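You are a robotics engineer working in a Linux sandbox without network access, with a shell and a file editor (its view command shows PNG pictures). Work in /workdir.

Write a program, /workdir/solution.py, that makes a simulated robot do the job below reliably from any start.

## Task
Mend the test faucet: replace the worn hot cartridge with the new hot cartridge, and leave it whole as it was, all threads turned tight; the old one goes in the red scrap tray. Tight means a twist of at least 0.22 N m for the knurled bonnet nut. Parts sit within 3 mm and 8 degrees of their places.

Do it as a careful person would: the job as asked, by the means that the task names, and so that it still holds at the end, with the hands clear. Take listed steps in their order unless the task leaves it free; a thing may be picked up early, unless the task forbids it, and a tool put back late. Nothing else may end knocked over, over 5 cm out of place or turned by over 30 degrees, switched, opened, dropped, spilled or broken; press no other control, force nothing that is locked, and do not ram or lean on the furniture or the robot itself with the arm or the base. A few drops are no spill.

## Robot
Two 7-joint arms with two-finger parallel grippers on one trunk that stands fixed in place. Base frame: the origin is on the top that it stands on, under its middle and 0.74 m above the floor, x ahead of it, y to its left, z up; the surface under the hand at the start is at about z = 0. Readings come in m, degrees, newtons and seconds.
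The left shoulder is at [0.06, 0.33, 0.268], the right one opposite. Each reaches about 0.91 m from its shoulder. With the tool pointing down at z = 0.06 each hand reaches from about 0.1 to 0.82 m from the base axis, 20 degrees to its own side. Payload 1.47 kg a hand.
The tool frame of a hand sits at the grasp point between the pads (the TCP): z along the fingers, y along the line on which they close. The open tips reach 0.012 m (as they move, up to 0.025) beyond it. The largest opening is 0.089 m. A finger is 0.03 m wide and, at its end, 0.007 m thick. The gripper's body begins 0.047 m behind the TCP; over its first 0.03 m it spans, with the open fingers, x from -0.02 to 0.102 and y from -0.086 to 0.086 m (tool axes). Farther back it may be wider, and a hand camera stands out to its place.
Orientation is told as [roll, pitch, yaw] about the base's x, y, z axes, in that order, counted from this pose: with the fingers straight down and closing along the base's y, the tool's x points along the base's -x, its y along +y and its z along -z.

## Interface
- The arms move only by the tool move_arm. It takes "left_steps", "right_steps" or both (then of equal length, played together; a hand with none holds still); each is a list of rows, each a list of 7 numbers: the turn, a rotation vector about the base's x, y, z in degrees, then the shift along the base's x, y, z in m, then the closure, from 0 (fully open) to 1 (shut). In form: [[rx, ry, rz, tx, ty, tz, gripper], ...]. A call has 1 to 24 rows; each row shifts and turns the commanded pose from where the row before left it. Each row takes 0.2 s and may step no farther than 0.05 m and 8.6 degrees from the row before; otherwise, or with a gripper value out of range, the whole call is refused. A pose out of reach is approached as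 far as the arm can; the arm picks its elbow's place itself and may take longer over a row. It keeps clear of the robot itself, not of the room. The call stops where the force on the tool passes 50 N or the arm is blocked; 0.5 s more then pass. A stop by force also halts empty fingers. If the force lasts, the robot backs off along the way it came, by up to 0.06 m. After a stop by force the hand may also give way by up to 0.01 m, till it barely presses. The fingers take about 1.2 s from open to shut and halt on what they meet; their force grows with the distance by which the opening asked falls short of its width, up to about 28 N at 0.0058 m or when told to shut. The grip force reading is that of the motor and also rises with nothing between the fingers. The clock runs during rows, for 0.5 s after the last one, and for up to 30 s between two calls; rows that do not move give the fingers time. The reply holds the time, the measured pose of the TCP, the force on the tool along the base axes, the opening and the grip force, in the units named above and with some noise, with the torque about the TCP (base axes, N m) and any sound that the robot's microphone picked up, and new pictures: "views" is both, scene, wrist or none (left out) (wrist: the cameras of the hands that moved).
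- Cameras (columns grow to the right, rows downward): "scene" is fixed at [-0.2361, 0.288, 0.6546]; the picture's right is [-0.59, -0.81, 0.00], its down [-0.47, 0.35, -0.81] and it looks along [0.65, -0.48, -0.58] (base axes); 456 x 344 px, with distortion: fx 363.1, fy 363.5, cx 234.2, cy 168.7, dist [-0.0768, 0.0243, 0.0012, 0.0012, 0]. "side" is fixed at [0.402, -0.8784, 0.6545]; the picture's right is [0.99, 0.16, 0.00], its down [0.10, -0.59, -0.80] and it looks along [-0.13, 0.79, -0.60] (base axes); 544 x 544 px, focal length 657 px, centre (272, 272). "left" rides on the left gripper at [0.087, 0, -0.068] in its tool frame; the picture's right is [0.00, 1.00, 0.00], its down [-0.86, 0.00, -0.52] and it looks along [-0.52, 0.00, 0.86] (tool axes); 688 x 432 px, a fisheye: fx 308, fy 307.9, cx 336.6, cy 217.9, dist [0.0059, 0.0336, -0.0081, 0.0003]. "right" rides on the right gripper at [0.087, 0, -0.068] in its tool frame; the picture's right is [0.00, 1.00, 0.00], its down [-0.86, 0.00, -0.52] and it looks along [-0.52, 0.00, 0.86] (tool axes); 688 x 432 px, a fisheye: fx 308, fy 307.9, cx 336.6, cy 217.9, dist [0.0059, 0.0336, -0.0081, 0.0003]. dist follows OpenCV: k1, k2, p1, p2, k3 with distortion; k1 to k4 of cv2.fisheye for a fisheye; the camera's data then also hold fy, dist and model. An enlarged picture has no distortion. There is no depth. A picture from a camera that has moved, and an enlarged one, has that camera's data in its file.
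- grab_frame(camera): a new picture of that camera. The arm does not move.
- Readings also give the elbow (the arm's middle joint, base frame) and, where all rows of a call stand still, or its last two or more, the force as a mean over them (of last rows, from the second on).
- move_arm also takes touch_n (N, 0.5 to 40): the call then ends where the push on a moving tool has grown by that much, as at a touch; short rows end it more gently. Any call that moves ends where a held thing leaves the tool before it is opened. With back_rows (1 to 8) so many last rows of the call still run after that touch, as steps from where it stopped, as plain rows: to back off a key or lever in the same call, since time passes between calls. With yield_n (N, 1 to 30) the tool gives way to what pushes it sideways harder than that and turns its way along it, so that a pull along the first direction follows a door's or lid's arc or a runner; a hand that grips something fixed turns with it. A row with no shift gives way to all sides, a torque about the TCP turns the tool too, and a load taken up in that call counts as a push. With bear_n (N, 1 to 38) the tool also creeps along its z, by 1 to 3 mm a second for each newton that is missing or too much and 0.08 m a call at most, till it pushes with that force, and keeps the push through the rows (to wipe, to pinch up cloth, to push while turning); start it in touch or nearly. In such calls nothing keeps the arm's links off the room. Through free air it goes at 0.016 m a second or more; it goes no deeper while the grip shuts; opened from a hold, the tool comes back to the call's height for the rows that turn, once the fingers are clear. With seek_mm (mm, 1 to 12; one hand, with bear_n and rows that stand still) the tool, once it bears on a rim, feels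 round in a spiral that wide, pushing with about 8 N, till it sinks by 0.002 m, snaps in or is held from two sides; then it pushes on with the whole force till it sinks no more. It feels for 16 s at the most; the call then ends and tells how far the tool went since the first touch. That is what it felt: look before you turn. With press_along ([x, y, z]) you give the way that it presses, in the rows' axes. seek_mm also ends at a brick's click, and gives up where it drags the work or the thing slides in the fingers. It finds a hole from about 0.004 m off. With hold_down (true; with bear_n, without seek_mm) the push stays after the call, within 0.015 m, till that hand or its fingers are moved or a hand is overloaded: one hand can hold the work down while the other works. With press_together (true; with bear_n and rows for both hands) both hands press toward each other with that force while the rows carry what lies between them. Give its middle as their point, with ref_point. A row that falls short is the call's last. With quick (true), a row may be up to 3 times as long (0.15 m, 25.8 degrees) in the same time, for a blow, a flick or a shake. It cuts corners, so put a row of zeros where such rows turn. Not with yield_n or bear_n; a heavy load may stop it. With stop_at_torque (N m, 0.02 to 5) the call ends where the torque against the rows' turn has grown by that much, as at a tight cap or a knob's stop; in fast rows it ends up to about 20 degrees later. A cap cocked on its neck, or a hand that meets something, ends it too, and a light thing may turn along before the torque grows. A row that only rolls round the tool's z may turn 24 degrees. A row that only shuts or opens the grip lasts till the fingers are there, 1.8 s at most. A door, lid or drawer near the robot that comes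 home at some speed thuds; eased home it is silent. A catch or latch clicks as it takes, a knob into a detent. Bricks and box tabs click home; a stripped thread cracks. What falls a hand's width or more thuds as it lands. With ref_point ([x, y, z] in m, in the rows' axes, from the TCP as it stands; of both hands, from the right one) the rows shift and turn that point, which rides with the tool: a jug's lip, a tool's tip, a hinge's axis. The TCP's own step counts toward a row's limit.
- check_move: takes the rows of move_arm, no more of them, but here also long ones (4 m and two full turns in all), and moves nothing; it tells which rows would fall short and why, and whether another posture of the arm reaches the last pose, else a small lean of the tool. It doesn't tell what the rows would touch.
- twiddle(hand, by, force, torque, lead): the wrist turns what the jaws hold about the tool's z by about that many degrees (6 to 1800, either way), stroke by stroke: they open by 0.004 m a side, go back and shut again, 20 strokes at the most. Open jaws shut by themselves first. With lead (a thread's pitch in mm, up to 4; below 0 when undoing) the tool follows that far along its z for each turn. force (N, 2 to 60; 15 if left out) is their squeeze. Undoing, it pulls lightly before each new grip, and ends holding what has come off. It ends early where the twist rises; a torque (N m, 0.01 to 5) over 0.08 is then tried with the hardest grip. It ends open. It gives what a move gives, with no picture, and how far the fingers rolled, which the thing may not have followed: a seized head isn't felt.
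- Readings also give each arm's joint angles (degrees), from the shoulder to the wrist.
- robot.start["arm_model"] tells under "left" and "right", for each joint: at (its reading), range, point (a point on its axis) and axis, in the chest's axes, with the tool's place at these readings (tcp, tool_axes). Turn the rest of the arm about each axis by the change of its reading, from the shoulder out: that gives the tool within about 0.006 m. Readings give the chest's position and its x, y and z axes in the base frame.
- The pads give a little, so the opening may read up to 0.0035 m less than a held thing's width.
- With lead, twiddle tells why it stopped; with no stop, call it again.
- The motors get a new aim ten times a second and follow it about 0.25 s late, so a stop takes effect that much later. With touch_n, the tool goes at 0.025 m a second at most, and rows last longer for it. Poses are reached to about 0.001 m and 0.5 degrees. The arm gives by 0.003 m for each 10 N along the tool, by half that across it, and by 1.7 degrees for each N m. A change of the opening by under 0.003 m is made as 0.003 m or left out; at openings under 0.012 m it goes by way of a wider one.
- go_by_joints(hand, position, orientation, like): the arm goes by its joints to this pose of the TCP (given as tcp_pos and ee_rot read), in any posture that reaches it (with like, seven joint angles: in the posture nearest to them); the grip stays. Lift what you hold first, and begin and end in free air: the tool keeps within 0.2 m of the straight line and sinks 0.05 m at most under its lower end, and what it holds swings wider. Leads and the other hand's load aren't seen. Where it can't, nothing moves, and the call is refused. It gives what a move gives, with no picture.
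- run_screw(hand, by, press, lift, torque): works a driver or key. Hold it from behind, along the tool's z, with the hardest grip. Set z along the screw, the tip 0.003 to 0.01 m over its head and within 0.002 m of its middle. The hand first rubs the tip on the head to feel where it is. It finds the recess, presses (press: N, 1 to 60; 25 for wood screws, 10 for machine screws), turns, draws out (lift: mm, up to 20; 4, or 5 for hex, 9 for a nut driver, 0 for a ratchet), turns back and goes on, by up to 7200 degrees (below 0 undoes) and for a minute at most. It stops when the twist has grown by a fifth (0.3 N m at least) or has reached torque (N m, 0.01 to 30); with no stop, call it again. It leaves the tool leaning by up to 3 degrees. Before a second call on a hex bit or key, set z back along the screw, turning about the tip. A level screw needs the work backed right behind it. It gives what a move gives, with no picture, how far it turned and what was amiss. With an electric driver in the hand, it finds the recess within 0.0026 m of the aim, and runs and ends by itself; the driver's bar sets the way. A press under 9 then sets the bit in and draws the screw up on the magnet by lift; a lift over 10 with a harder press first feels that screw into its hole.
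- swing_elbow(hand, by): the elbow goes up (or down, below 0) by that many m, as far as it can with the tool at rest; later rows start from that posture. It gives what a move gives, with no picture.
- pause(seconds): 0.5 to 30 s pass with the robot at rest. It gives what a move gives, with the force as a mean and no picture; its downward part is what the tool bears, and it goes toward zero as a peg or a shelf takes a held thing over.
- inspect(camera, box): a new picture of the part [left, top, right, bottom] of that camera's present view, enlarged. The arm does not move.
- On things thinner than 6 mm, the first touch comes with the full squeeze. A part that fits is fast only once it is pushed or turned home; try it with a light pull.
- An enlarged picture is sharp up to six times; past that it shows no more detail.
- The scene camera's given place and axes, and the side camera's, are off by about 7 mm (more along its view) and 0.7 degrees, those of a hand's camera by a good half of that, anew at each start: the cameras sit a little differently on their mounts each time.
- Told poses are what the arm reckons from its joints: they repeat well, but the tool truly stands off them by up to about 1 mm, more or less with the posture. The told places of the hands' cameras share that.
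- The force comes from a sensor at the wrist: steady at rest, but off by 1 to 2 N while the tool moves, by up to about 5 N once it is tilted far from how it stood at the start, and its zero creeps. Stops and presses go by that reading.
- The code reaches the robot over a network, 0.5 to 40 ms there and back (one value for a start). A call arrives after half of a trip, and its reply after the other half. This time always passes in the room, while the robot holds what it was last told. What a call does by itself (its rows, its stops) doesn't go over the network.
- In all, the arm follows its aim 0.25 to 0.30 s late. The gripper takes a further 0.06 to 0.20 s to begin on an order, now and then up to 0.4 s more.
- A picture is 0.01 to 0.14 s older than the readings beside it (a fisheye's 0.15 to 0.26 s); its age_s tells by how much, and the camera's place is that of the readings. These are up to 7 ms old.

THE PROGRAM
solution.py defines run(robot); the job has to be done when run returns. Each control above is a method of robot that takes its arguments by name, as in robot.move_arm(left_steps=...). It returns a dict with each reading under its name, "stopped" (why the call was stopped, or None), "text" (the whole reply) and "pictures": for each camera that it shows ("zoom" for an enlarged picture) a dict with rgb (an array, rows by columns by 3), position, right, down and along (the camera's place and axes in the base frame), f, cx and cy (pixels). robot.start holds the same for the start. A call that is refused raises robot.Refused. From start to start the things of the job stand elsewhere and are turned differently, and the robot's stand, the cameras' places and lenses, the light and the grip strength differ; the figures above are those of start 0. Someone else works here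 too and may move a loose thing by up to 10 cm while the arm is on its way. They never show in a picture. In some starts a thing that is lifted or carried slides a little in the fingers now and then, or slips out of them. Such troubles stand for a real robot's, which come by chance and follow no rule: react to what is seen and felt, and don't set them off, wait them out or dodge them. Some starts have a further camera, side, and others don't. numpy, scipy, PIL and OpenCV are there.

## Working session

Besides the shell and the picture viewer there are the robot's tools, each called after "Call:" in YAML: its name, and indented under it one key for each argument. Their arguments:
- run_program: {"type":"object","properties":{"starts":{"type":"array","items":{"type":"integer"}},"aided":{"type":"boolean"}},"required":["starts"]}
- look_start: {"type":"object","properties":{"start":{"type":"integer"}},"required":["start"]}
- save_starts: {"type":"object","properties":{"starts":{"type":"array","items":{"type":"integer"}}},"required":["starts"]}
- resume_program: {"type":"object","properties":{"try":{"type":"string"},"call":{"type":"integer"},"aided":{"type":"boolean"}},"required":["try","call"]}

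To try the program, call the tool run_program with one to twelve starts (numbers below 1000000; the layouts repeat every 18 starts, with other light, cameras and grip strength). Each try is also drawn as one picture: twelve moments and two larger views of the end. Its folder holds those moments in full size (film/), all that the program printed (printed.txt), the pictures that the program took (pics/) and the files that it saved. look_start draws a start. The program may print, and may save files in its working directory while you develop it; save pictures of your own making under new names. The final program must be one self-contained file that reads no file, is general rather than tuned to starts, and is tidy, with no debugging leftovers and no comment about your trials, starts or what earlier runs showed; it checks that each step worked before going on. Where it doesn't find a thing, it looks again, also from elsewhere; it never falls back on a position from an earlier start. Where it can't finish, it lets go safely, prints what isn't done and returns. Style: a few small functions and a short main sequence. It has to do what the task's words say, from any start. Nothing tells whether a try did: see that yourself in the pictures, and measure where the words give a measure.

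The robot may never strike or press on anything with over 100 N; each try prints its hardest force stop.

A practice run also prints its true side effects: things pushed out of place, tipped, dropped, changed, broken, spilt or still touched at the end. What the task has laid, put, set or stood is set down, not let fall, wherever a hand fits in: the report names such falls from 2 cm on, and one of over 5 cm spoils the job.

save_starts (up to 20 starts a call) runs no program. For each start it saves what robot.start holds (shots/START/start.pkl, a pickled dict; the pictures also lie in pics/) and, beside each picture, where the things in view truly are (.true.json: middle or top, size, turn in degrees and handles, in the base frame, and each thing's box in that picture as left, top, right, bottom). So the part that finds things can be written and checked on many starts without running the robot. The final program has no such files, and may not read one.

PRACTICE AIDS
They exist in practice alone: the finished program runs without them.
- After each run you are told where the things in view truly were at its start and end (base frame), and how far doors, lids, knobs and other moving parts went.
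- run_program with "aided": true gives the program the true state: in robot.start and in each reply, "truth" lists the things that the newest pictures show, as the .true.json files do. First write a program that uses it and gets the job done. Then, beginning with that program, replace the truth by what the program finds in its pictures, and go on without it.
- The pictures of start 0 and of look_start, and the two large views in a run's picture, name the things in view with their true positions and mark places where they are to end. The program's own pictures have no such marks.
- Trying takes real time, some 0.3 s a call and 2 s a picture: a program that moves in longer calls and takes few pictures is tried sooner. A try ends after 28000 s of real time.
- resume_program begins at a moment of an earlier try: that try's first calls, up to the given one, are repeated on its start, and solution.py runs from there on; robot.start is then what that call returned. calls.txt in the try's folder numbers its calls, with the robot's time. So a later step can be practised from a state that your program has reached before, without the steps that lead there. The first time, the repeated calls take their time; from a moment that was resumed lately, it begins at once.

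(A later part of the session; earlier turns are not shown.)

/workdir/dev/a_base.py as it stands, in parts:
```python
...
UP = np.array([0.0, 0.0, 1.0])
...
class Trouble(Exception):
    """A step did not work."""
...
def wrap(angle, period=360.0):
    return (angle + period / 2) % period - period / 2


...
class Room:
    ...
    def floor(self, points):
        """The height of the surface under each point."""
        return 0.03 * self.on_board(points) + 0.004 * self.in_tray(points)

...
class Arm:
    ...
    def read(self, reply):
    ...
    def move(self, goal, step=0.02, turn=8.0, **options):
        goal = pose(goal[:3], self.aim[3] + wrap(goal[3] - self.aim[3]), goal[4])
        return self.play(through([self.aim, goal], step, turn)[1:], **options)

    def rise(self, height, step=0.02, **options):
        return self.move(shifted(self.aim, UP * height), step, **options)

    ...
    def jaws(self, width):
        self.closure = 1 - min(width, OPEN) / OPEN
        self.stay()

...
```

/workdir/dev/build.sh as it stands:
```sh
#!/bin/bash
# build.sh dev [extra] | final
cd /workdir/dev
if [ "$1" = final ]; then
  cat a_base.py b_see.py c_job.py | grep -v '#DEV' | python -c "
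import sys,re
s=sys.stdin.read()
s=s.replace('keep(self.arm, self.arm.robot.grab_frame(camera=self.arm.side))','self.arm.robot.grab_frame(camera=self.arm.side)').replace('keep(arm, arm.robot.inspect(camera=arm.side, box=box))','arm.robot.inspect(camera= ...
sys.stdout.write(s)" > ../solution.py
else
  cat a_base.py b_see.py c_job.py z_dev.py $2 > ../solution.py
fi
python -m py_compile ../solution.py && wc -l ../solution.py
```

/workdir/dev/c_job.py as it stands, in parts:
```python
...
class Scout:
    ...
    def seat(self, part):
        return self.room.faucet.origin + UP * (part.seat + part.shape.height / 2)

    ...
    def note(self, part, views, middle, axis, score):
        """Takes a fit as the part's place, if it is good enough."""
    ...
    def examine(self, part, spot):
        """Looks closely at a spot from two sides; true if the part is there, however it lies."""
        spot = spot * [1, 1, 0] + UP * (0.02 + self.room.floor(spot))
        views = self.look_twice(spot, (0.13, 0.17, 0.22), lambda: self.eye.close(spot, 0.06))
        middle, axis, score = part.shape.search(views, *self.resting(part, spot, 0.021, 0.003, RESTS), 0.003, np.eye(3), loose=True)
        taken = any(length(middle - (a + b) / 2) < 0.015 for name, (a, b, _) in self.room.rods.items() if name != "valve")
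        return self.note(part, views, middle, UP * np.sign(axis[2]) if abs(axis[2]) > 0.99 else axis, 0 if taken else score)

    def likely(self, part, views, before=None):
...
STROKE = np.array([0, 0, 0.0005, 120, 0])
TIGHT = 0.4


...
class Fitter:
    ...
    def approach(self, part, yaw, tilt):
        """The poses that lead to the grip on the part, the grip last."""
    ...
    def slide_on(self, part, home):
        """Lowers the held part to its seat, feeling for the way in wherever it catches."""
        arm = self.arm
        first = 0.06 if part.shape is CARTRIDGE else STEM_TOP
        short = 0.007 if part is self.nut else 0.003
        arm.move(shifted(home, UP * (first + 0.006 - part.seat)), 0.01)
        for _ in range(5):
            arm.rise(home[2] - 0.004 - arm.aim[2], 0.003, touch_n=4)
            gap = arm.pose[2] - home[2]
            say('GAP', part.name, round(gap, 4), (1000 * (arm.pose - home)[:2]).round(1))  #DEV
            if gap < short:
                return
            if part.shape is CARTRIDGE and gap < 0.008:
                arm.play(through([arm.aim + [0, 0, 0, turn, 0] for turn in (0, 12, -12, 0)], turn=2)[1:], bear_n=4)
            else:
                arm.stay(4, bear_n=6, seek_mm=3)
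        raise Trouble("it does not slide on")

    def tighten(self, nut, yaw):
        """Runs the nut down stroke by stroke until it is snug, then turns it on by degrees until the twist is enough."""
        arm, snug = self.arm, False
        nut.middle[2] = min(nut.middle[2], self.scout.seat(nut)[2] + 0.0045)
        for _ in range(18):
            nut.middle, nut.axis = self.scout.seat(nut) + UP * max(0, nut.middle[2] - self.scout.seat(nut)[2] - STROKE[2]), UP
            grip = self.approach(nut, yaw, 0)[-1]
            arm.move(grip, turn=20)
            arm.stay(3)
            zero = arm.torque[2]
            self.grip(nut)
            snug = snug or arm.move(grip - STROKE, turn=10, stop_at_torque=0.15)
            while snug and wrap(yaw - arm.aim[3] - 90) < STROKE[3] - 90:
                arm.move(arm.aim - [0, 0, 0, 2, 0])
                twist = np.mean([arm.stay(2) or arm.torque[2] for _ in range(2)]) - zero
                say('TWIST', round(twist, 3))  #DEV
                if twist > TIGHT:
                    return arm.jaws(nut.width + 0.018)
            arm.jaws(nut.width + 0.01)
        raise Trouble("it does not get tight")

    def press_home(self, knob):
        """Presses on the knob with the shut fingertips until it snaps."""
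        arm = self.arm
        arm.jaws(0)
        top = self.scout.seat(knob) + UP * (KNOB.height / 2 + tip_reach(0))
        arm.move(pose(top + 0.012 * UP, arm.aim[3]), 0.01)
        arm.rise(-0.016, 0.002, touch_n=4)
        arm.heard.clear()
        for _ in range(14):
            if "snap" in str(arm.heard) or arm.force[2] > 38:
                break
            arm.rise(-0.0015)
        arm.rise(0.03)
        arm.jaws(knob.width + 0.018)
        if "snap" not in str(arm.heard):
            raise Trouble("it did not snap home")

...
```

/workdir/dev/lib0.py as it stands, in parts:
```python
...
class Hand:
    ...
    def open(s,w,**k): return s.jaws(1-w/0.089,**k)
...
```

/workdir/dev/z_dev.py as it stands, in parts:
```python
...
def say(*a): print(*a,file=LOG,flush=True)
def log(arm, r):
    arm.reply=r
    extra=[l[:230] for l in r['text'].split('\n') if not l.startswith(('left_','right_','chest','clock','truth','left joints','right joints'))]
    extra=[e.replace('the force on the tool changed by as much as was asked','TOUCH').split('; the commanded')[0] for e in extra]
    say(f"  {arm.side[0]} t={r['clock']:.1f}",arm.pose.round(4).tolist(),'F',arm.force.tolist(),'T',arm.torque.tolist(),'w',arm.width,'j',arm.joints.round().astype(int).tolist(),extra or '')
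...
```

View /workdir/runs/017_start0/film.png

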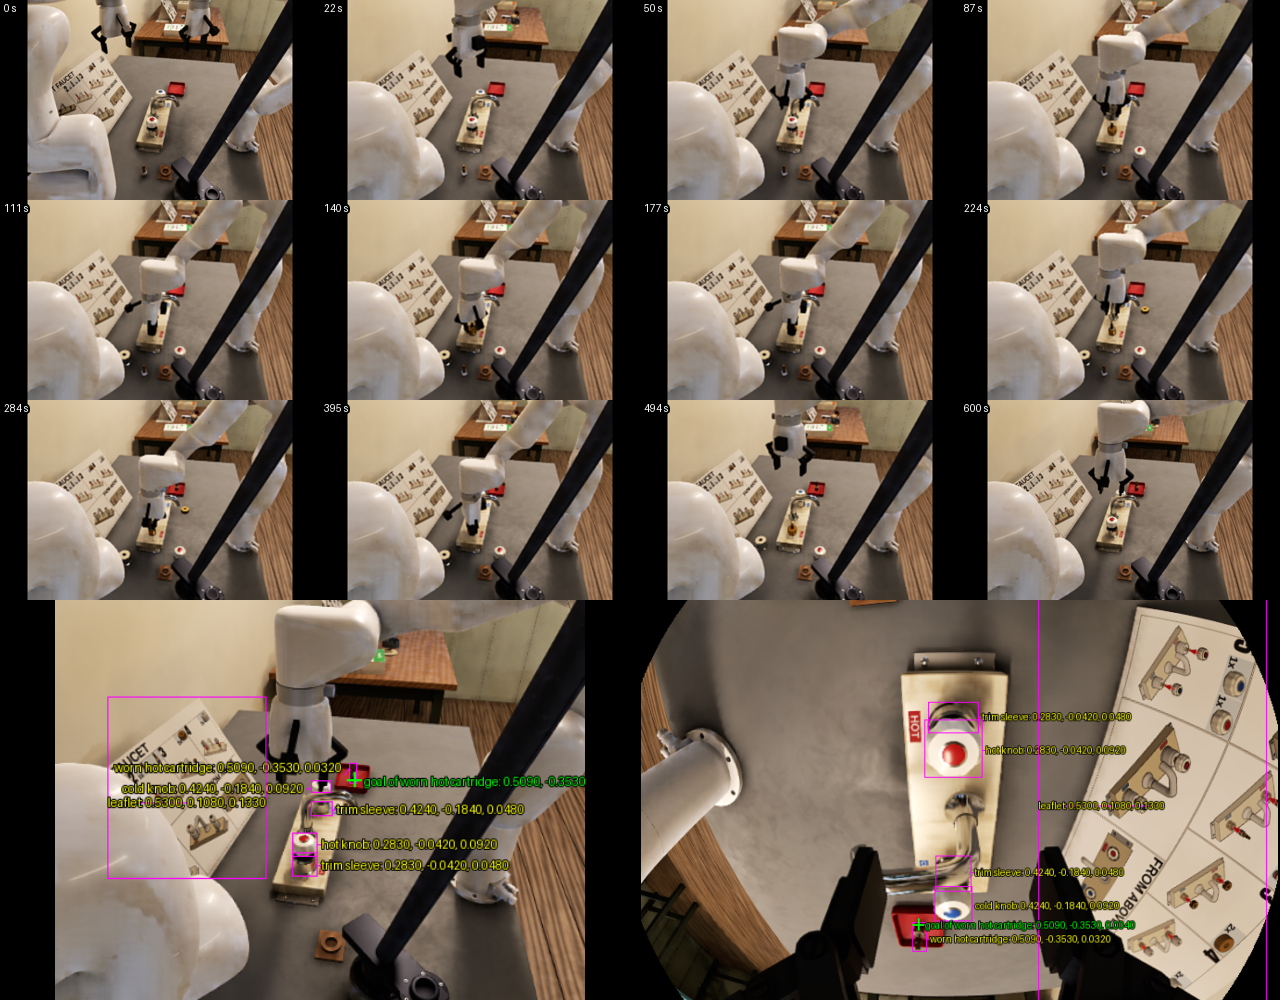

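```bash
cd /workdir; cat > dev/sh.sh <<'E'
#!/bin/bash
grep -v -E "^  [lr] t=|^   route|^PIC" /workdir/runs/$1/log.txt | cut -c1-${2:-200}
E
chmod +x dev/sh.sh; dev/sh.sh 017_start0 260; dev/sh.sh 017_start2
```

```text
faucet merit 0.78 (array([ 0.284, -0.042,  0.   ]), np.float64(-45.0))
faucet merit 0.60 (array([ 0.282, -0.04 ,  0.   ]), np.float64(-45.0))
cal 6 rms 0.53 [-2.2 -0.1  4. ] [0.11 0.11 0.04]
room [ 0.2831 -0.0429  0.    ] -44.89360786890365 leaflet [0.06  0.186 0.   ] tray [ 0.3747 -0.0595  0.    ] bare 1409
shaped [([-0.184, -0.006, 0.0], 0.27), ([-0.154, -0.078, 0.0], 0.16), ([-0.332, -0.254, 0.0], 0.13), ([-0.068, 0.036, 0.0], 0.12)]
FIT new cartridge score 0.51 [-181.3   -6.9   30.8] axis [0. 0. 1.] mark was 0 err [-0.3 -0.9  2.8] yaw 33.0 tilt 0
STEP take off the knob
FIT knob score 0.58 [ 0.2  0.2 93.6] axis [0. 0. 1.] mark was -45 err [ 0.3 -0.9  1.6] yaw -45.0 tilt 0
FIT knob score 0.60 [ -69.2 -120.6   15.5] axis [0. 0. 1.] mark was -0 err [ 1.  -0.5 -0.5] yaw 0.0 tilt 0
STEP take off the trim sleeve
FIT trim sleeve score 0.54 [ 0.5  0.3 48.6] axis [0. 0. 1.] mark was -45 err [ 0.6 -1.1  0.6] yaw -45.0 tilt 0
FIT trim sleeve score 0.56 [-129.    80.3   17.5] axis [0. 0. 1.] mark was -30 err [ 1.3 -1.  -0.5] yaw -30.0 tilt 0
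STEP take off the bonnet nut
FIT bonnet nut score 0.49 [-0.  -1.4 51.2] axis [0. 0. 1.] mark was -45 err [-0.9 -1.9  0.2] yaw -45.0 tilt 0
FIT bonnet nut score 0.68 [ 200.6 -120.6    8.5] axis [0. 0. 1.] mark was 180 err [ 0.   1.  -0.5] yaw 180.0 tilt 0
STEP scrap the worn cartridge
FIT worn cartridge score 0.40 [ 1.1  1.  63.1] axis [0. 0. 1.] mark was -45 err [ 0.6 -0.9  1.1] yaw -45.0 tilt 0
FIT worn cartridge score 0.53 [380.4 -61.   32. ] axis [0. 0. 1.] mark was -89 err [ 0.5 -1.6  0. ] yaw -90.0 tilt 0
STEP fit the new cartridge
FIT new cartridge score 0.58 [-181.4   -6.7   30.8] axis [0. 0. 1.] mark was 34 err [-0.1 -0.6  2.8] yaw 33.0 tilt 0
FIT new cartridge score 0.31 [  1.6  -0.7 146.7] axis [0. 0. 1.] mark was 34 err [ 0.7 -0.5  1.7] yaw 135.0 tilt 0
GAUGE [-0.2 -0.  22.7] [-0.9 -0.1 23.4]
GAP new cartridge 0.0019 [ 0.2 -0.2]
FIT new cartridge score 0.40 [ 1.9 -0.1 61.6] axis [0. 0. 1.] mark was 135 err [ 1.3 -1.3 -0.4] yaw 135.0 tilt 0
STEP fit the bonnet nut
FIT bonnet nut score 0.69 [ 200.6 -122.6    8.5] axis [0. 0. 1.] mark was 180 err [-1.4 -0.4 -0.5] yaw 180.0 tilt 0
FIT bonnet nut score 0.55 [  0.8   0.1 129. ] axis [0. 0. 1.] mark was 180 err [2.7 0.6 0. ] yaw 15.0 tilt 0
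GAUGE [ 0.5 -0.  17.5] [-0.1 -0.2 17.3]
GAP bonnet nut 0.0052 [1.5 1.1]
TWIST 0.125
TWIST 0.16
TWIST 0.185
TWIST 0.21
TWIST 0.33
TWIST 0.375
TWIST 0.44
FIT bonnet nut score 0.53 [ 0.2  1.4 51.2] axis [0. 0. 1.] mark was 15 err [ 1.2 -0.   0.2] yaw -2.0 tilt 0
STEP fit the trim sleeve
FIT trim sleeve score 0.56 [-129.1   80.3   17.5] axis [0. 0. 1.] mark was -30 err [ 1.3 -0.9 -0.5] yaw -30.0 tilt 0
TROUBLE trim sleeve the fingers did not close on it
FIT trim sleeve score 0.07 [-114.4   66.1   26.9] axis [-0.86  0.42 -0.28] mark was -30 err [-72.3   1.6   8.9] yaw -26.0 tilt 0
changed [([-0.064, 0.118, 0.0], 1.3), ([-0.194, -0.006, 0.0], 0.67), ([-0.036, 0.024, 0.03], 0.66), ([0.408, -0.066, 0.004], 0.58), ([0.356, -0.052, 0.004], 0.48), ([-0.102, 0.132, 0.0], 0.42), ([-0.046, 0.082, 0.0], 0.4), ([-0.024, 0.116, 0.0], 0.3)]
shaped [([-0.062, 0.116, 0.0], 0.35), ([-0.152, -0.078, 0.0], 0.2), ([0.266, -0.01, 0.0], 0.1), ([-0.314, -0.224, 0.0], 0.09)]
FIT trim sleeve score 0.13 [-67.6 124.3  13.4] axis [-0.2   0.09 -0.98] mark was -30 err [ 1.9  9.8 -4.6] yaw -26.0 tilt 0
FIT trim sleeve score 0.49 [-61.9 115.7  19.8] axis [0. 0. 1.] mark was -30 err [-0.1 -0.2  1.8] yaw -26.0 tilt 0
FIT trim sleeve score 0.56 [-61.5 116.6  19.8] axis [0. 0. 1.] mark was -30 err [0.8 0.1 1.8] yaw -26.0 tilt 0
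FIT trim sleeve score 0.42 [  0.5   0.9 136. ] axis [0. 0. 1.] mark was -30 err [ 1.1 -0.7  1. ] yaw -41.0 tilt 0
GAUGE [-0.7 -0.  15.7] [-1.2 -0.  16.5]
GAP trim sleeve 0.0014 [0.4 0.5]
FIT trim sleeve score 0.53 [-0.2  0.5 48.6] axis [0. 0. 1.] mark was -45 err [ 0.3 -0.4  0.6] yaw -41.0 tilt 0
STEP fit the knob
FIT knob score 0.61 [ -69.5 -120.6   15.5] axis [0. 0. 1.] mark was 0 err [ 0.7 -0.3 -0.5] yaw 0.0 tilt 0
FIT knob score 0.47 [  1.   -0.8 135.8] axis [0. 0. 1.] mark was -1 err [ 1.2 -1.2  0.8] yaw -44.0 tilt 0
GAUGE [-0.3  0.  11.7] [-0.9 -0.3 11. ]
GAP knob 0.0112 [ 0.1 -0.9]
GAP knob 0.002 [ 1.1 -1.4]
FIT knob score 0.60 [ 0.4  0.2 93.4] axis [0. 0. 1.] mark was -45 err [ 0.5 -1.   1.4] yaw -44.0 tilt 0
faucet merit 0.74 (array([0.454, 0.214, 0.   ]), np.float64(-134.58780725859768))
faucet merit 0.59 (array([0.452, 0.212, 0.   ]), np.float64(-134.18154453831139))
cal 7 rms 0.56 [ 1.2  0.5 -5.3] [-0.02 -0.01  0.  ]
room [0.4527 0.2124 0.    ] -134.5247017027705 leaflet [0.078 0.126 0.   ] tray [ 0.3758 -0.0609  0.    ] bare 1494
shaped [([-0.106, 0.052, 0.0], 0.3), ([-0.16, -0.08, 0.0], 0.24), ([0.13, -0.06, 0.0], 0.14), ([-0.164, 0.204, 0.0], 0.11)]
FIT new cartridge score 0.46 [-105.    53.7   28.6] axis [0. 0. 1.] mark was 0 err [ 0.7 -0.4  0.6] yaw 35.0 tilt 0
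STEP take off the knob
FIT knob score 0.60 [-0.1  0.8 92.6] axis [0. 0. 1.] mark was -135 err [ 0.3 -0.1  0.6] yaw -135.0 tilt 0
FIT knob score 0.62 [   0.1 -120.1   15.5] axis [0. 0. 1.] mark was -120 err [ 1.  -0.4 -0.5] yaw -121.0 tilt 0
STEP take off the trim sleeve
FIT trim sleeve score 0.55 [ 0.3  0.6 47.8] axis [0. 0. 1.] mark was -135 err [-0.1 -0.2 -0.2] yaw -135.0 tilt 0
FIT trim sleeve score 0.62 [-101.1 -119.3   17.5] axis [0. 0. 1.] mark was -121 err [ 0.5 -0.8 -0.5] yaw -121.0 tilt 0
STEP take off the bonnet nut
FIT bonnet nut score 0.49 [ 0.5 -0.4 50.7] axis [0. 0. 1.] mark was -135 err [-0.9  0.4 -0.3] yaw -135.0 tilt 0
FIT bonnet nut score 0.75 [-170.3    0.6    8.5] axis [0. 0. 1.] mark was -15 err [ 0.6 -0.6 -0.5] yaw -132.0 tilt 0
STEP scrap the worn cartridge
FIT worn cartridge score 0.41 [ 0.6  0.3 61.7] axis [0. 0. 1.] mark was -135 err [-0.4 -0.2 -0.3] yaw -135.0 tilt 0
FIT worn cartridge score 0.56 [379.4 -62.7  32. ] axis [0. 0. 1.] mark was -150 err [ 0.  -0.1  0. ] yaw -151.0 tilt 0
STEP fit the new cartridge
FIT new cartridge score 0.60 [-104.6   53.5   28.6] axis [0. 0. 1.] mark was 35 err [ 0.3 -0.5  0.6] yaw 35.0 tilt 0
FIT new cartridge score 0.36 [ -0.2   1.5 148.1] axis [0. 0. 1.] mark was 35 err [ 1.  -0.4  1.1] yaw 45.0 tilt 0
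GAUGE [ 0.  -0.  22.9] [ 0.5  0.8 22.6]
GAP new cartridge 0.0007 [ 0.9 -0.5]
FIT new cartridge score 0.36 [ 0.6  1.1 62.4] axis [0. 0. 1.] mark was 45 err [0.  0.2 0.4] yaw 45.0 tilt 0
STEP fit the bonnet nut
FIT bonnet nut score 0.75 [-170.6    0.8    8.5] axis [0. 0. 1.] mark was -15 err [ 0.9 -0.5 -0.5] yaw -132.0 tilt 0
FIT bonnet nut score 0.58 [ -0.6   1.8 128.6] axis [0. 0. 1.] mark was -15 err [ 1.5 -0.4 -0.4] yaw -132.0 tilt 0
GAUGE [ 0.5  0.  17.5] [-0.6  1.5 17.8]
GAP bonnet nut 0.0046 [ 1.1 -0.9]
TWIST 0.205
TWIST 0.225
TWIST 0.27
TWIST 0.315
TWIST 0.345
TWIST 0.345
TWIST 0.34
TWIST 0.245
TWIST 0.27
TWIST 0.27
TWIST 0.27
TWIST 0.16
TWIST 0.22
TWIST 0.17
TWIST 0.13
TWIST 0.115
TWIST 0.09
TWIST 0.04
TWIST -0.075
TWIST -0.025
TWIST 0.365
TWIST 0.455
FIT bonnet nut score 0.55 [-0.1  0.7 50.7] axis [0. 0. 1.] mark was -14 err [ 0.3  0.  -0.3] yaw -153.0 tilt 0
STEP fit the trim sleeve
FIT trim sleeve score 0.63 [-101.2 -119.2   17.5] axis [0. 0. 1.] mark was -121 err [ 0.7 -0.8 -0.5] yaw -121.0 tilt 0
FIT trim sleeve score 0.42 [ -0.1   1.8 138.4] axis [0. 0. 1.] mark was -121 err [ 1.1 -0.8  0.4] yaw -134.0 tilt 0
GAUGE [ 0.3 -0.  15.7] [ 1.   1.1 15.5]
GAP trim sleeve 0.0003 [ 0.6 -1.2]
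FIT trim sleeve score 0.55 [ 0.3  0.9 47.9] axis [0. 0. 1.] mark was -134 err [ 0.1 -0.4 -0.1] yaw -134.0 tilt 0
STEP fit the knob
FIT knob score 0.62 [   0.2 -120.1   15.5] axis [0. 0. 1.] mark was -121 err [ 1.  -0.5 -0.5] yaw -121.0 tilt 0
FIT knob score 0.49 [ -0.4   0.9 135.7] axis [0. 0. 1.] mark was -121 err [0.6 0.1 0.7] yaw -135.0 tilt 1
GAUGE [-0.1  0.  11.8] [ 0.2  0.8 11.4]
GAP knob 0.0016 [ 0.3 -0.1]
FIT knob score 0.60 [-0.   0.6 92.8] axis [0. 0. 1.] mark was -135 err [0.2 0.1 0.8] yaw -135.0 tilt 0
```

```bash
cd /workdir; f=runs/017_start2/log.txt; n=$(grep -n "GAP bonnet" $f | head -1| cut -d: -f1); m=$(grep -n "STEP fit the trim" $f | cut -d: -f1); sed -n "$((n-2)),${m}p" $f | sed -E "s/ j \[[^]]*\]//" | cut -c1-200 | awk 'NR<14 || NR>50' | head -125; n=$(grep -n "GAP knob" $f | head -1| cut -d: -f1); tail -n +$n $f | sed -E "s/ j \[[^]]*\]//" | cut -c1-200
```

```text
  l t=269.0 [0.4519, 0.212, 0.1227, -74.1, 0.1] F [0.2, 0.1, -0.7] T [-0.02, 0.02, 0.0] w 0.0379 
  l t=273.3 [0.4522, 0.2117, 0.0729, -74.2, 0.1] F [0.4, -0.2, 0.0] T [-0.05, 0.0, -0.02] w 0.0377 ['stopped in row 19 (left hand): TOUCH']
GAP bonnet nut 0.0046 [ 1.1 -0.9]
  l t=274.7 [0.4513, 0.2118, 0.0731, -74.2002, 0.1] F [0.4, 0.1, -0.2] T [-0.05, 0.02, -0.01] w 0.0559 
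  l t=275.4 [0.4519, 0.2128, 0.0728, -74.1, 0.1] F [0.2, 0.2, -0.2] T [-0.04, 0.02, -0.01] w 0.0559 
  l t=276.6 [0.4519, 0.2127, 0.0728, -74.2, 0.1] F [0.2, 0.1, -0.3] T [-0.04, 0.01, -0.01] w 0.0559 
  l t=278.2 [0.4517, 0.2128, 0.0728, -74.1003, -0.2] F [0.4, 0.2, 0.0] T [0.0, 0.07, -0.01] w 0.0377 
  l t=281.2 [0.4531, 0.2119, 0.0726, -194.6, -0.3] F [3.4, -2.0, -0.3] T [0.0, 0.06, 0.02] w 0.0377 
  l t=282.4 [0.4517, 0.2128, 0.0724, -194.2, -0.3] F [0.1, 0.1, -0.3] T [-0.04, -0.02, -0.01] w 0.048 
  l t=284.1 [0.4518, 0.2125, 0.0722, -74.0, -0.1] F [0.2, 0.1, -0.2] T [-0.04, 0.0, -0.02] w 0.048 
  l t=285.3 [0.4518, 0.2126, 0.0722, -74.3, -0.1] F [0.3, 0.1, -0.2] T [-0.03, 0.03, -0.02] w 0.048 
  l t=286.9 [0.4519, 0.2126, 0.0723, -74.3, -0.1] F [0.5, 0.4, 0.1] T [-0.07, 0.02, -0.02] w 0.0377 
  l t=289.8 [0.4524, 0.2119, 0.0718, -194.7, -0.2] F [2.2, -2.0, -0.4] T [-0.05, 0.02, 0.02] w 0.0377 
  l t=356.2 [0.4519, 0.2126, 0.073, -74.3997, -0.1] F [0.2, 0.3, -0.6] T [-0.08, 0.0, 0.0] w 0.0485 
  l t=357.6 [0.4517, 0.2125, 0.073, -74.3997, -0.1] F [-0.3, 0.1, -0.3] T [-0.1, 0.03, -0.05] w 0.0379 
  l t=358.5 [0.4517, 0.2128, 0.0729, -81.5997, -0.1] F [-0.5, 1.9, 0.1] T [-0.02, 0.01, -0.21] w 0.0377 ['stopped in row 3 (left hand): the torque grew by the amount asked']
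  l t=359.3 [0.4517, 0.2128, 0.0729, -82.5997, -0.1] F [0.2, 0.2, -0.2] T [-0.01, 0.02, 0.28] w 0.0377 
  l t=360.2 [0.4517, 0.2128, 0.0729, -82.7997, -0.1] F [1.3, 0.0, -0.3] T [-0.03, -0.06, 0.21] w 0.0377 
  l t=361.2 [0.4517, 0.2128, 0.073, -82.8997, -0.1] F [0.3, 0.5, -0.5] T [-0.1, -0.01, 0.2] w 0.0377 
TWIST 0.205
  l t=362.0 [0.4517, 0.2128, 0.0729, -84.3993, -0.2] F [0.4, 0.0, -0.4] T [-0.07, 0.0, 0.39] w 0.0377 
  l t=362.9 [0.4517, 0.2128, 0.0729, -84.6993, -0.2] F [1.1, 0.3, -0.4] T [-0.12, 0.09, 0.27] w 0.0377 
  l t=363.9 [0.4518, 0.2128, 0.0729, -84.7993, -0.2] F [-0.9, 0.5, 0.5] T [-0.14, -0.09, 0.18] w 0.0377 
TWIST 0.225
  l t=364.6 [0.4518, 0.2129, 0.0729, -86.1993, -0.2] F [0.3, 0.0, -0.3] T [-0.09, 0.0, 0.45] w 0.0377 
  l t=365.6 [0.4518, 0.2129, 0.0729, -86.4993, -0.2] F [-0.8, 0.5, 0.3] T [-0.15, -0.02, 0.32] w 0.0377 
  l t=366.6 [0.4518, 0.2129, 0.0729, -86.6993, -0.2] F [-1.3, 0.9, 2.0] T [-0.13, 0.24, 0.22] w 0.0377 
TWIST 0.27
  l t=367.3 [0.4518, 0.213, 0.0729, -88.3993, -0.2] F [0.2, 0.0, -0.3] T [-0.06, 0.03, 0.53] w 0.0377 
  l t=368.3 [0.4518, 0.213, 0.0729, -88.6993, -0.2] F [1.9, -0.1, -0.5] T [-0.02, -0.2, 0.33] w 0.0377 
  l t=369.3 [0.4518, 0.213, 0.0729, -88.8993, -0.2] F [0.7, 0.7, 0.4] T [0.0, 0.37, 0.3] w 0.0377 
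TWIST 0.315
  l t=370.0 [0.4518, 0.213, 0.0729, -90.0997, -0.2] F [0.0, -0.4, -0.1] T [-0.01, 0.09, 0.61] w 0.0377 
  l t=371.0 [0.4519, 0.213, 0.0729, -90.4997, -0.2] F [-1.2, 0.1, 0.0] T [-0.14, -0.25, 0.4] w 0.0377 
  l t=371.9 [0.4519, 0.2131, 0.0728, -90.7997, -0.2] F [2.5, -0.2, -0.6] T [-0.08, -0.12, 0.29] w 0.0379 
TWIST 0.345
  l t=372.7 [0.4519, 0.2132, 0.0728, -91.8995, -0.3] F [0.1, -0.2, -0.5] T [-0.08, 0.03, 0.64] w 0.0379 
  l t=373.7 [0.4519, 0.2132, 0.0728, -92.3995, -0.3] F [0.2, 0.5, 0.6] T [0.02, 0.28, 0.42] w 0.0379 
  l t=374.6 [0.4519, 0.2132, 0.0727, -92.5997, -0.2] F [2.1, 0.3, -0.7] T [-0.07, -0.1, 0.27] w 0.0379 
TWIST 0.345
  l t=375.4 [0.452, 0.2127, 0.0727, -94.3, -0.2] F [0.3, 1.7, -0.8] T [-0.05, 0.0, 0.49] w 0.0379 
  l t=376.4 [0.452, 0.2127, 0.0727, -94.5, -0.2] F [-2.1, 2.7, 1.3] T [-0.05, 0.04, 0.4] w 0.0379 
  l t=377.3 [0.452, 0.2127, 0.0726, -94.7, -0.2] F [1.7, 2.2, -0.6] T [-0.01, 0.07, 0.28] w 0.0379 
TWIST 0.34
  l t=378.1 [0.452, 0.2124, 0.0726, -96.4, -0.2] F [-0.4, 0.0, -0.5] T [-0.07, 0.02, 0.45] w 0.0384 
  l t=379.1 [0.452, 0.2124, 0.0726, -96.7, -0.2] F [0.7, -1.0, -0.6] T [-0.17, -0.26, 0.26] w 0.0384 
  l t=380.0 [0.452, 0.2124, 0.0726, -96.8, -0.2] F [-1.9, -0.7, 1.0] T [-0.13, -0.05, 0.23] w 0.0384 
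TWIST 0.245
  l t=381.6 [0.452, 0.2129, 0.0725, -98.4, -0.2] F [-0.4, 1.2, -0.5] T [-0.06, 0.0, 0.37] w 0.0384 
  l t=382.5 [0.452, 0.2128, 0.0726, -98.6, -0.2] F [-0.6, 1.7, -0.5] T [-0.05, 0.05, 0.3] w 0.0384 
  l t=383.5 [0.452, 0.2128, 0.0727, -98.7, -0.2] F [1.2, 1.3, -0.5] T [0.08, 0.27, 0.24] w 0.0384 
TWIST 0.27
  l t=384.3 [0.4521, 0.2128, 0.0727, -100.5, -0.2] F [0.9, 0.1, -0.6] T [-0.02, 0.01, 0.44] w 0.0389 
  l t=385.2 [0.4521, 0.2128, 0.0728, -100.7, -0.2] F [-0.1, 0.5, -0.6] T [-0.14, -0.2, 0.28] w 0.0389 
  l t=386.2 [0.4521, 0.2128, 0.0728, -100.8, -0.2] F [-1.1, 0.6, -0.5] T [-0.08, 0.03, 0.26] w 0.0389 
TWIST 0.27
  l t=387.0 [0.4521, 0.2129, 0.0729, -102.1997, -0.2] F [2.8, 0.8, -0.5] T [-0.03, 0.03, 0.4] w 0.0389 
  l t=387.9 [0.452, 0.2128, 0.0729, -102.4997, -0.1] F [3.1, 1.9, -0.5] T [0.04, 0.12, 0.31] w 0.0389 
  l t=388.9 [0.452, 0.2128, 0.073, -102.6997, -0.1] F [2.3, 2.2, -0.5] T [0.05, 0.19, 0.23] w 0.0389 
TWIST 0.27
  l t=389.7 [0.452, 0.2128, 0.0731, -104.6997, -0.1] F [1.1, 0.4, -0.6] T [-0.06, 0.01, 0.35] w 0.0389 
  l t=390.6 [0.452, 0.2128, 0.0731, -104.8995, -0.1] F [2.3, 0.1, -0.6] T [-0.09, -0.15, 0.2] w 0.0389 
  l t=391.6 [0.452, 0.2128, 0.0732, -104.9997, -0.1] F [1.3, 0.1, -0.5] T [-0.12, -0.22, 0.12] w 0.0389 
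TWIST 0.16
  l t=392.4 [0.452, 0.2128, 0.0733, -106.3993, -0.1] F [2.9, 0.2, -0.5] T [-0.04, 0.01, 0.32] w 0.0389 
  l t=393.3 [0.452, 0.2128, 0.0733, -106.5993, -0.1] F [4.2, 0.0, -0.5] T [-0.04, -0.07, 0.26] w 0.0389 
  l t=394.3 [0.452, 0.2128, 0.0733, -106.6993, -0.1] F [3.1, 0.6, -0.5] T [-0.12, -0.22, 0.18] w 0.0389 
TWIST 0.22
  l t=395.1 [0.452, 0.2127, 0.0735, -108.5986, -0.2] F [2.7, 2.1, -0.6] T [-0.04, -0.11, 0.27] w 0.0389 
  l t=396.0 [0.452, 0.2127, 0.0735, -108.6986, -0.2] F [2.0, 2.3, -0.6] T [-0.02, 0.04, 0.21] w 0.0389 
  l t=397.0 [0.452, 0.2127, 0.0735, -108.7986, -0.2] F [2.1, 2.4, -0.6] T [-0.11, -0.22, 0.13] w 0.0389 
TWIST 0.17
  l t=398.5 [0.452, 0.2126, 0.0735, -110.9979, -0.4] F [-0.4, 0.0, -0.2] T [-0.12, -0.16, 0.18] w 0.0389 
  l t=399.5 [0.4521, 0.2126, 0.0735, -110.9979, -0.4] F [0.3, -0.4, -0.6] T [-0.12, -0.12, 0.14] w 0.0389 
  l t=400.5 [0.4521, 0.2126, 0.0735, -111.0986, -0.4] F [1.2, -0.6, -0.6] T [-0.09, 0.04, 0.12] w 0.0389 
TWIST 0.13
  l t=401.2 [0.4522, 0.2128, 0.0734, -112.7986, -0.4] F [-1.0, 0.8, 2.4] T [-0.07, 0.03, 0.2] w 0.0389 
  l t=402.2 [0.4522, 0.2128, 0.0734, -112.8986, -0.4] F [-1.0, 1.1, 3.6] T [0.0, 0.17, 0.14] w 0.0389 
  l t=403.1 [0.4522, 0.2128, 0.0734, -112.9986, -0.4] F [-1.5, 1.4, 3.3] T [-0.08, -0.07, 0.09] w 0.0389 
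TWIST 0.115
  l t=403.9 [0.4522, 0.2127, 0.0734, -114.6993, -0.4] F [0.8, 0.2, -0.2] T [-0.08, 0.0, 0.18] w 0.0384 
  l t=404.9 [0.4522, 0.2127, 0.0733, -114.7986, -0.4] F [-1.0, 0.3, 1.1] T [-0.07, -0.01, 0.13] w 0.0384 
  l t=405.8 [0.4522, 0.2127, 0.0733, -114.8986, -0.4] F [1.6, -0.3, -0.5] T [0.02, 0.24, 0.05] w 0.0384 
TWIST 0.09
  l t=406.6 [0.4522, 0.2128, 0.0733, -116.7986, -0.4] F [0.4, 0.4, -0.4] T [-0.06, 0.01, 0.12] w 0.0384 
  l t=407.6 [0.4522, 0.2128, 0.0733, -116.9986, -0.4] F [-1.3, 0.9, 1.5] T [-0.04, 0.05, 0.07] w 0.0384 
  l t=408.5 [0.4522, 0.2128, 0.0733, -117.0986, -0.4] F [1.8, 0.2, -0.6] T [-0.01, 0.06, 0.01] w 0.0384 
TWIST 0.04
  l t=409.3 [0.4522, 0.2127, 0.0733, -119.1986, -0.4] F [0.0, 0.4, -0.4] T [-0.08, -0.04, 0.04] w 0.0379 
  l t=410.2 [0.4522, 0.2127, 0.0732, -119.2986, -0.4] F [-1.4, 0.7, 1.3] T [-0.09, 0.01, -0.02] w 0.0379 
  l t=411.2 [0.4522, 0.2127, 0.0732, -119.3986, -0.4] F [1.3, -0.1, -0.5] T [-0.1, -0.24, -0.13] w 0.0379 
TWIST -0.075
  l t=412.0 [0.4523, 0.2128, 0.0732, -120.8986, -0.4] F [0.4, 0.6, -0.3] T [-0.05, 0.04, 0.03] w 0.0379 
  l t=412.9 [0.4523, 0.2128, 0.0732, -120.9993, -0.4] F [-1.8, 1.2, 1.5] T [-0.11, -0.09, -0.01] w 0.0377 
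  l t=413.9 [0.4523, 0.2128, 0.0731, -121.0993, -0.4] F [-1.4, 1.3, 1.9] T [-0.03, 0.18, -0.04] w 0.0377 
TWIST -0.025
  l t=414.7 [0.4525, 0.2131, 0.0731, -122.4993, -0.4] F [0.5, 0.7, -0.2] T [-0.01, 0.05, 0.43] w 0.0377 
  l t=415.6 [0.4525, 0.213, 0.0731, -122.6995, -0.3] F [0.7, 1.4, -0.5] T [-0.07, -0.05, 0.38] w 0.0377 
  l t=416.6 [0.4525, 0.213, 0.0731, -122.7995, -0.3] F [1.2, 1.6, -0.7] T [-0.03, -0.01, 0.35] w 0.0377 
TWIST 0.365
  l t=417.4 [0.4522, 0.2126, 0.0731, -124.399, -0.3] F [2.9, -0.5, -0.8] T [-0.07, -0.05, 0.58] w 0.0379 
  l t=418.3 [0.4522, 0.2126, 0.0731, -124.599, -0.3] F [3.0, -0.4, -0.7] T [-0.06, -0.06, 0.51] w 0.0379 
  l t=419.3 [0.4522, 0.2126, 0.0731, -124.699, -0.3] F [3.0, -0.3, -0.7] T [-0.11, -0.05, 0.4] w 0.0379 
TWIST 0.455
  l t=420.6 [0.4522, 0.2126, 0.0731, -125.199, -0.3] F [0.2, 0.4, -0.6] T [-0.07, -0.01, 0.01] w 0.0564 
  l t=421.8 [0.4513, 0.213, 0.1329, -125.199, -0.2] F [0.3, 0.3, -0.6] T [-0.05, 0.0, 0.0] w 0.0564 
  l t=423.8 [0.4527, 0.2124, 0.1438, -74.1003, -0.2] F [0.4, 0.3, -0.8] T [-0.05, 0.02, 0.0] w 0.0564 
  l t=424.7 [0.4527, 0.2121, 0.1432, -74.2003, -0.2] F [0.3, 0.2, -0.7] T [-0.04, 0.01, 0.0] w 0.0564 
PIC 22 ['zoom']
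FIT bonnet nut score 0.55 [-0.1  0.7 50.7] axis [0. 0. 1.] mark was -14 err [ 0.3  0.  -0.3] yaw -153.0 tilt 0
STEP fit the trim sleeve
GAP knob 0.0016 [ 0.3 -0.1]
  l t=478.3 [0.4522, 0.2134, 0.1051, -134.8, -0.0] F [0.3, 0.3, -0.6] T [-0.05, 0.01, 0.02] w 0.0631 
  l t=479.5 [0.4517, 0.2133, 0.1652, -134.8, -0.0] F [0.1, 0.5, -0.6] T [-0.07, -0.03, 0.03] w 0.0631 
  l t=481.2 [0.4517, 0.2132, 0.165, -134.8, -0.0] F [0.1, 0.4, -0.6] T [-0.05, -0.03, 0.03] w 0.0 
  l t=482.4 [0.4522, 0.2132, 0.1442, -134.8, -0.0] F [0.0, 0.4, -0.4] T [-0.04, -0.04, 0.01] w 0.0 
  l t=484.4 [0.452, 0.2132, 0.1332, -134.8, -0.0] F [-0.1, 0.7, 0.2] T [-0.07, -0.02, 0.01] w 0.0 ['stopped in row 8 (left hand): TOUCH']
  l t=485.2 [0.4523, 0.2131, 0.1331, -134.8, -0.0] F [0.1, 0.5, 1.7] T [-0.08, -0.03, 0.01] w 0.0 
  l t=485.9 [0.4525, 0.2131, 0.133, -134.8, -0.0] F [-1.8, 1.1, 6.2] T [-0.06, 0.05, 0.01] w 0.0 
  l t=486.7 [0.4526, 0.2129, 0.1329, -134.8, -0.0] F [-3.1, 1.5, 8.5] T [-0.05, 0.11, 0.01] w 0.0 
  l t=487.5 [0.4526, 0.2129, 0.1328, -134.8, -0.0] F [-3.6, 2.3, 12.0] T [-0.03, 0.12, 0.0] w 0.0 
  l t=488.2 [0.4528, 0.2128, 0.1327, -134.8, -0.0] F [-4.3, 2.5, 13.8] T [-0.03, 0.14, 0.0] w 0.0 
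  l t=489.0 [0.4525, 0.213, 0.1318, -134.8, -0.0] F [-6.4, 3.1, 16.9] T [0.0, 0.19, 0.0] w 0.0 ['heard: snap']
  l t=490.0 [0.4517, 0.2125, 0.154, -134.8, -0.0] F [0.2, 0.4, -0.5] T [-0.06, -0.01, 0.01] w 0.0 
  l t=491.9 [0.4517, 0.2125, 0.1538, -134.8, -0.0] F [0.2, 0.5, -0.6] T [-0.07, -0.01, 0.01] w 0.0636 
  l t=492.9 [0.4527, 0.2113, 0.1816, -134.8, -0.0] F [0.1, 0.7, -0.5] T [-0.11, -0.02, 0.01] w 0.0636 
  l t=493.9 [0.453, 0.2113, 0.1811, -134.8, -0.0] F [0.1, 0.5, -0.7] T [-0.08, -0.03, 0.01] w 0.0636 
PIC 28 ['zoom']
FIT knob score 0.60 [-0.   0.6 92.8] axis [0. 0. 1.] mark was -135 err [0.2 0.1 0.8] yaw -135.0 tilt 0
  l t=495.4 [0.453, 0.2117, 0.2502, -134.8, -0.0] F [0.2, 0.4, -1.0] T [-0.05, -0.01, 0.02] w 0.0636 
```

```bash
cd /workdir/dev; python - <<'E'
s=open('c_job.py').read()
a=s.index("    def tighten(self"); b=s.index("    def press_home(")
s=s[:a]+'''    def tighten(self, nut, yaw):
        """Runs the nut down stroke by stroke, and once it resists turns it on by degrees until the twist is enough."""
        arm, twists = self.arm, [0]
        for stroke in range(14):
            nut.middle, nut.axis = self.scout.seat(nut) + UP * max(0, THREAD - stroke * STROKE[2]), UP
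            grip = self.approach(nut, yaw, 0)[-1]
            arm.move(grip, turn=20)
            zero = arm.torque[2]
            self.grip(nut)
            while wrap(yaw - arm.aim[3] - STROKE[3] / 2) < STROKE[3] / 2 - 1:
                if twists[-1] < 0.1 and not arm.move(grip - STROKE, turn=10, stop_at_torque=0.15):
                    break
                arm.move(arm.aim - [0, 0, 0, 2, 0])
                twists.append(arm.torque[2] - zero)
                say('TWIST', round(twists[-1], 3))  #DEV
                if np.mean(twists[-2:]) > TIGHT:
                    return arm.jaws(nut.width + 0.018)
            arm.jaws(nut.width + 0.01)
        raise Trouble("it does not get tight")

'''+s[b:]
s=s.replace("TIGHT = 0.4\n","THREAD = 0.0045\nTIGHT = 0.38\n")
s=s.replace("short = 0.007 if part is self.nut else 0.003","short = 0.003 + THREAD * (part is self.nut)")
s=s.replace('''        return self.note(part, views, middle, UP * np.sign(axis[2]) if abs(axis[2]) > 0.99 else axis, 0 if taken else score)
''','''        axis = UP * np.sign(axis[2]) if abs(axis[2]) > 0.99 else axis
        rest = self.room.floor(middle) + part.shape.rise(axis)
        middle[2] = rest if abs(middle[2] - rest) < 0.005 else middle[2]
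        return self.note(part, views, middle, axis, 0 if taken else score)
''')
open('c_job.py','w').write(s)
E
./build.sh dev
```

```text
1111 ../solution.py
```

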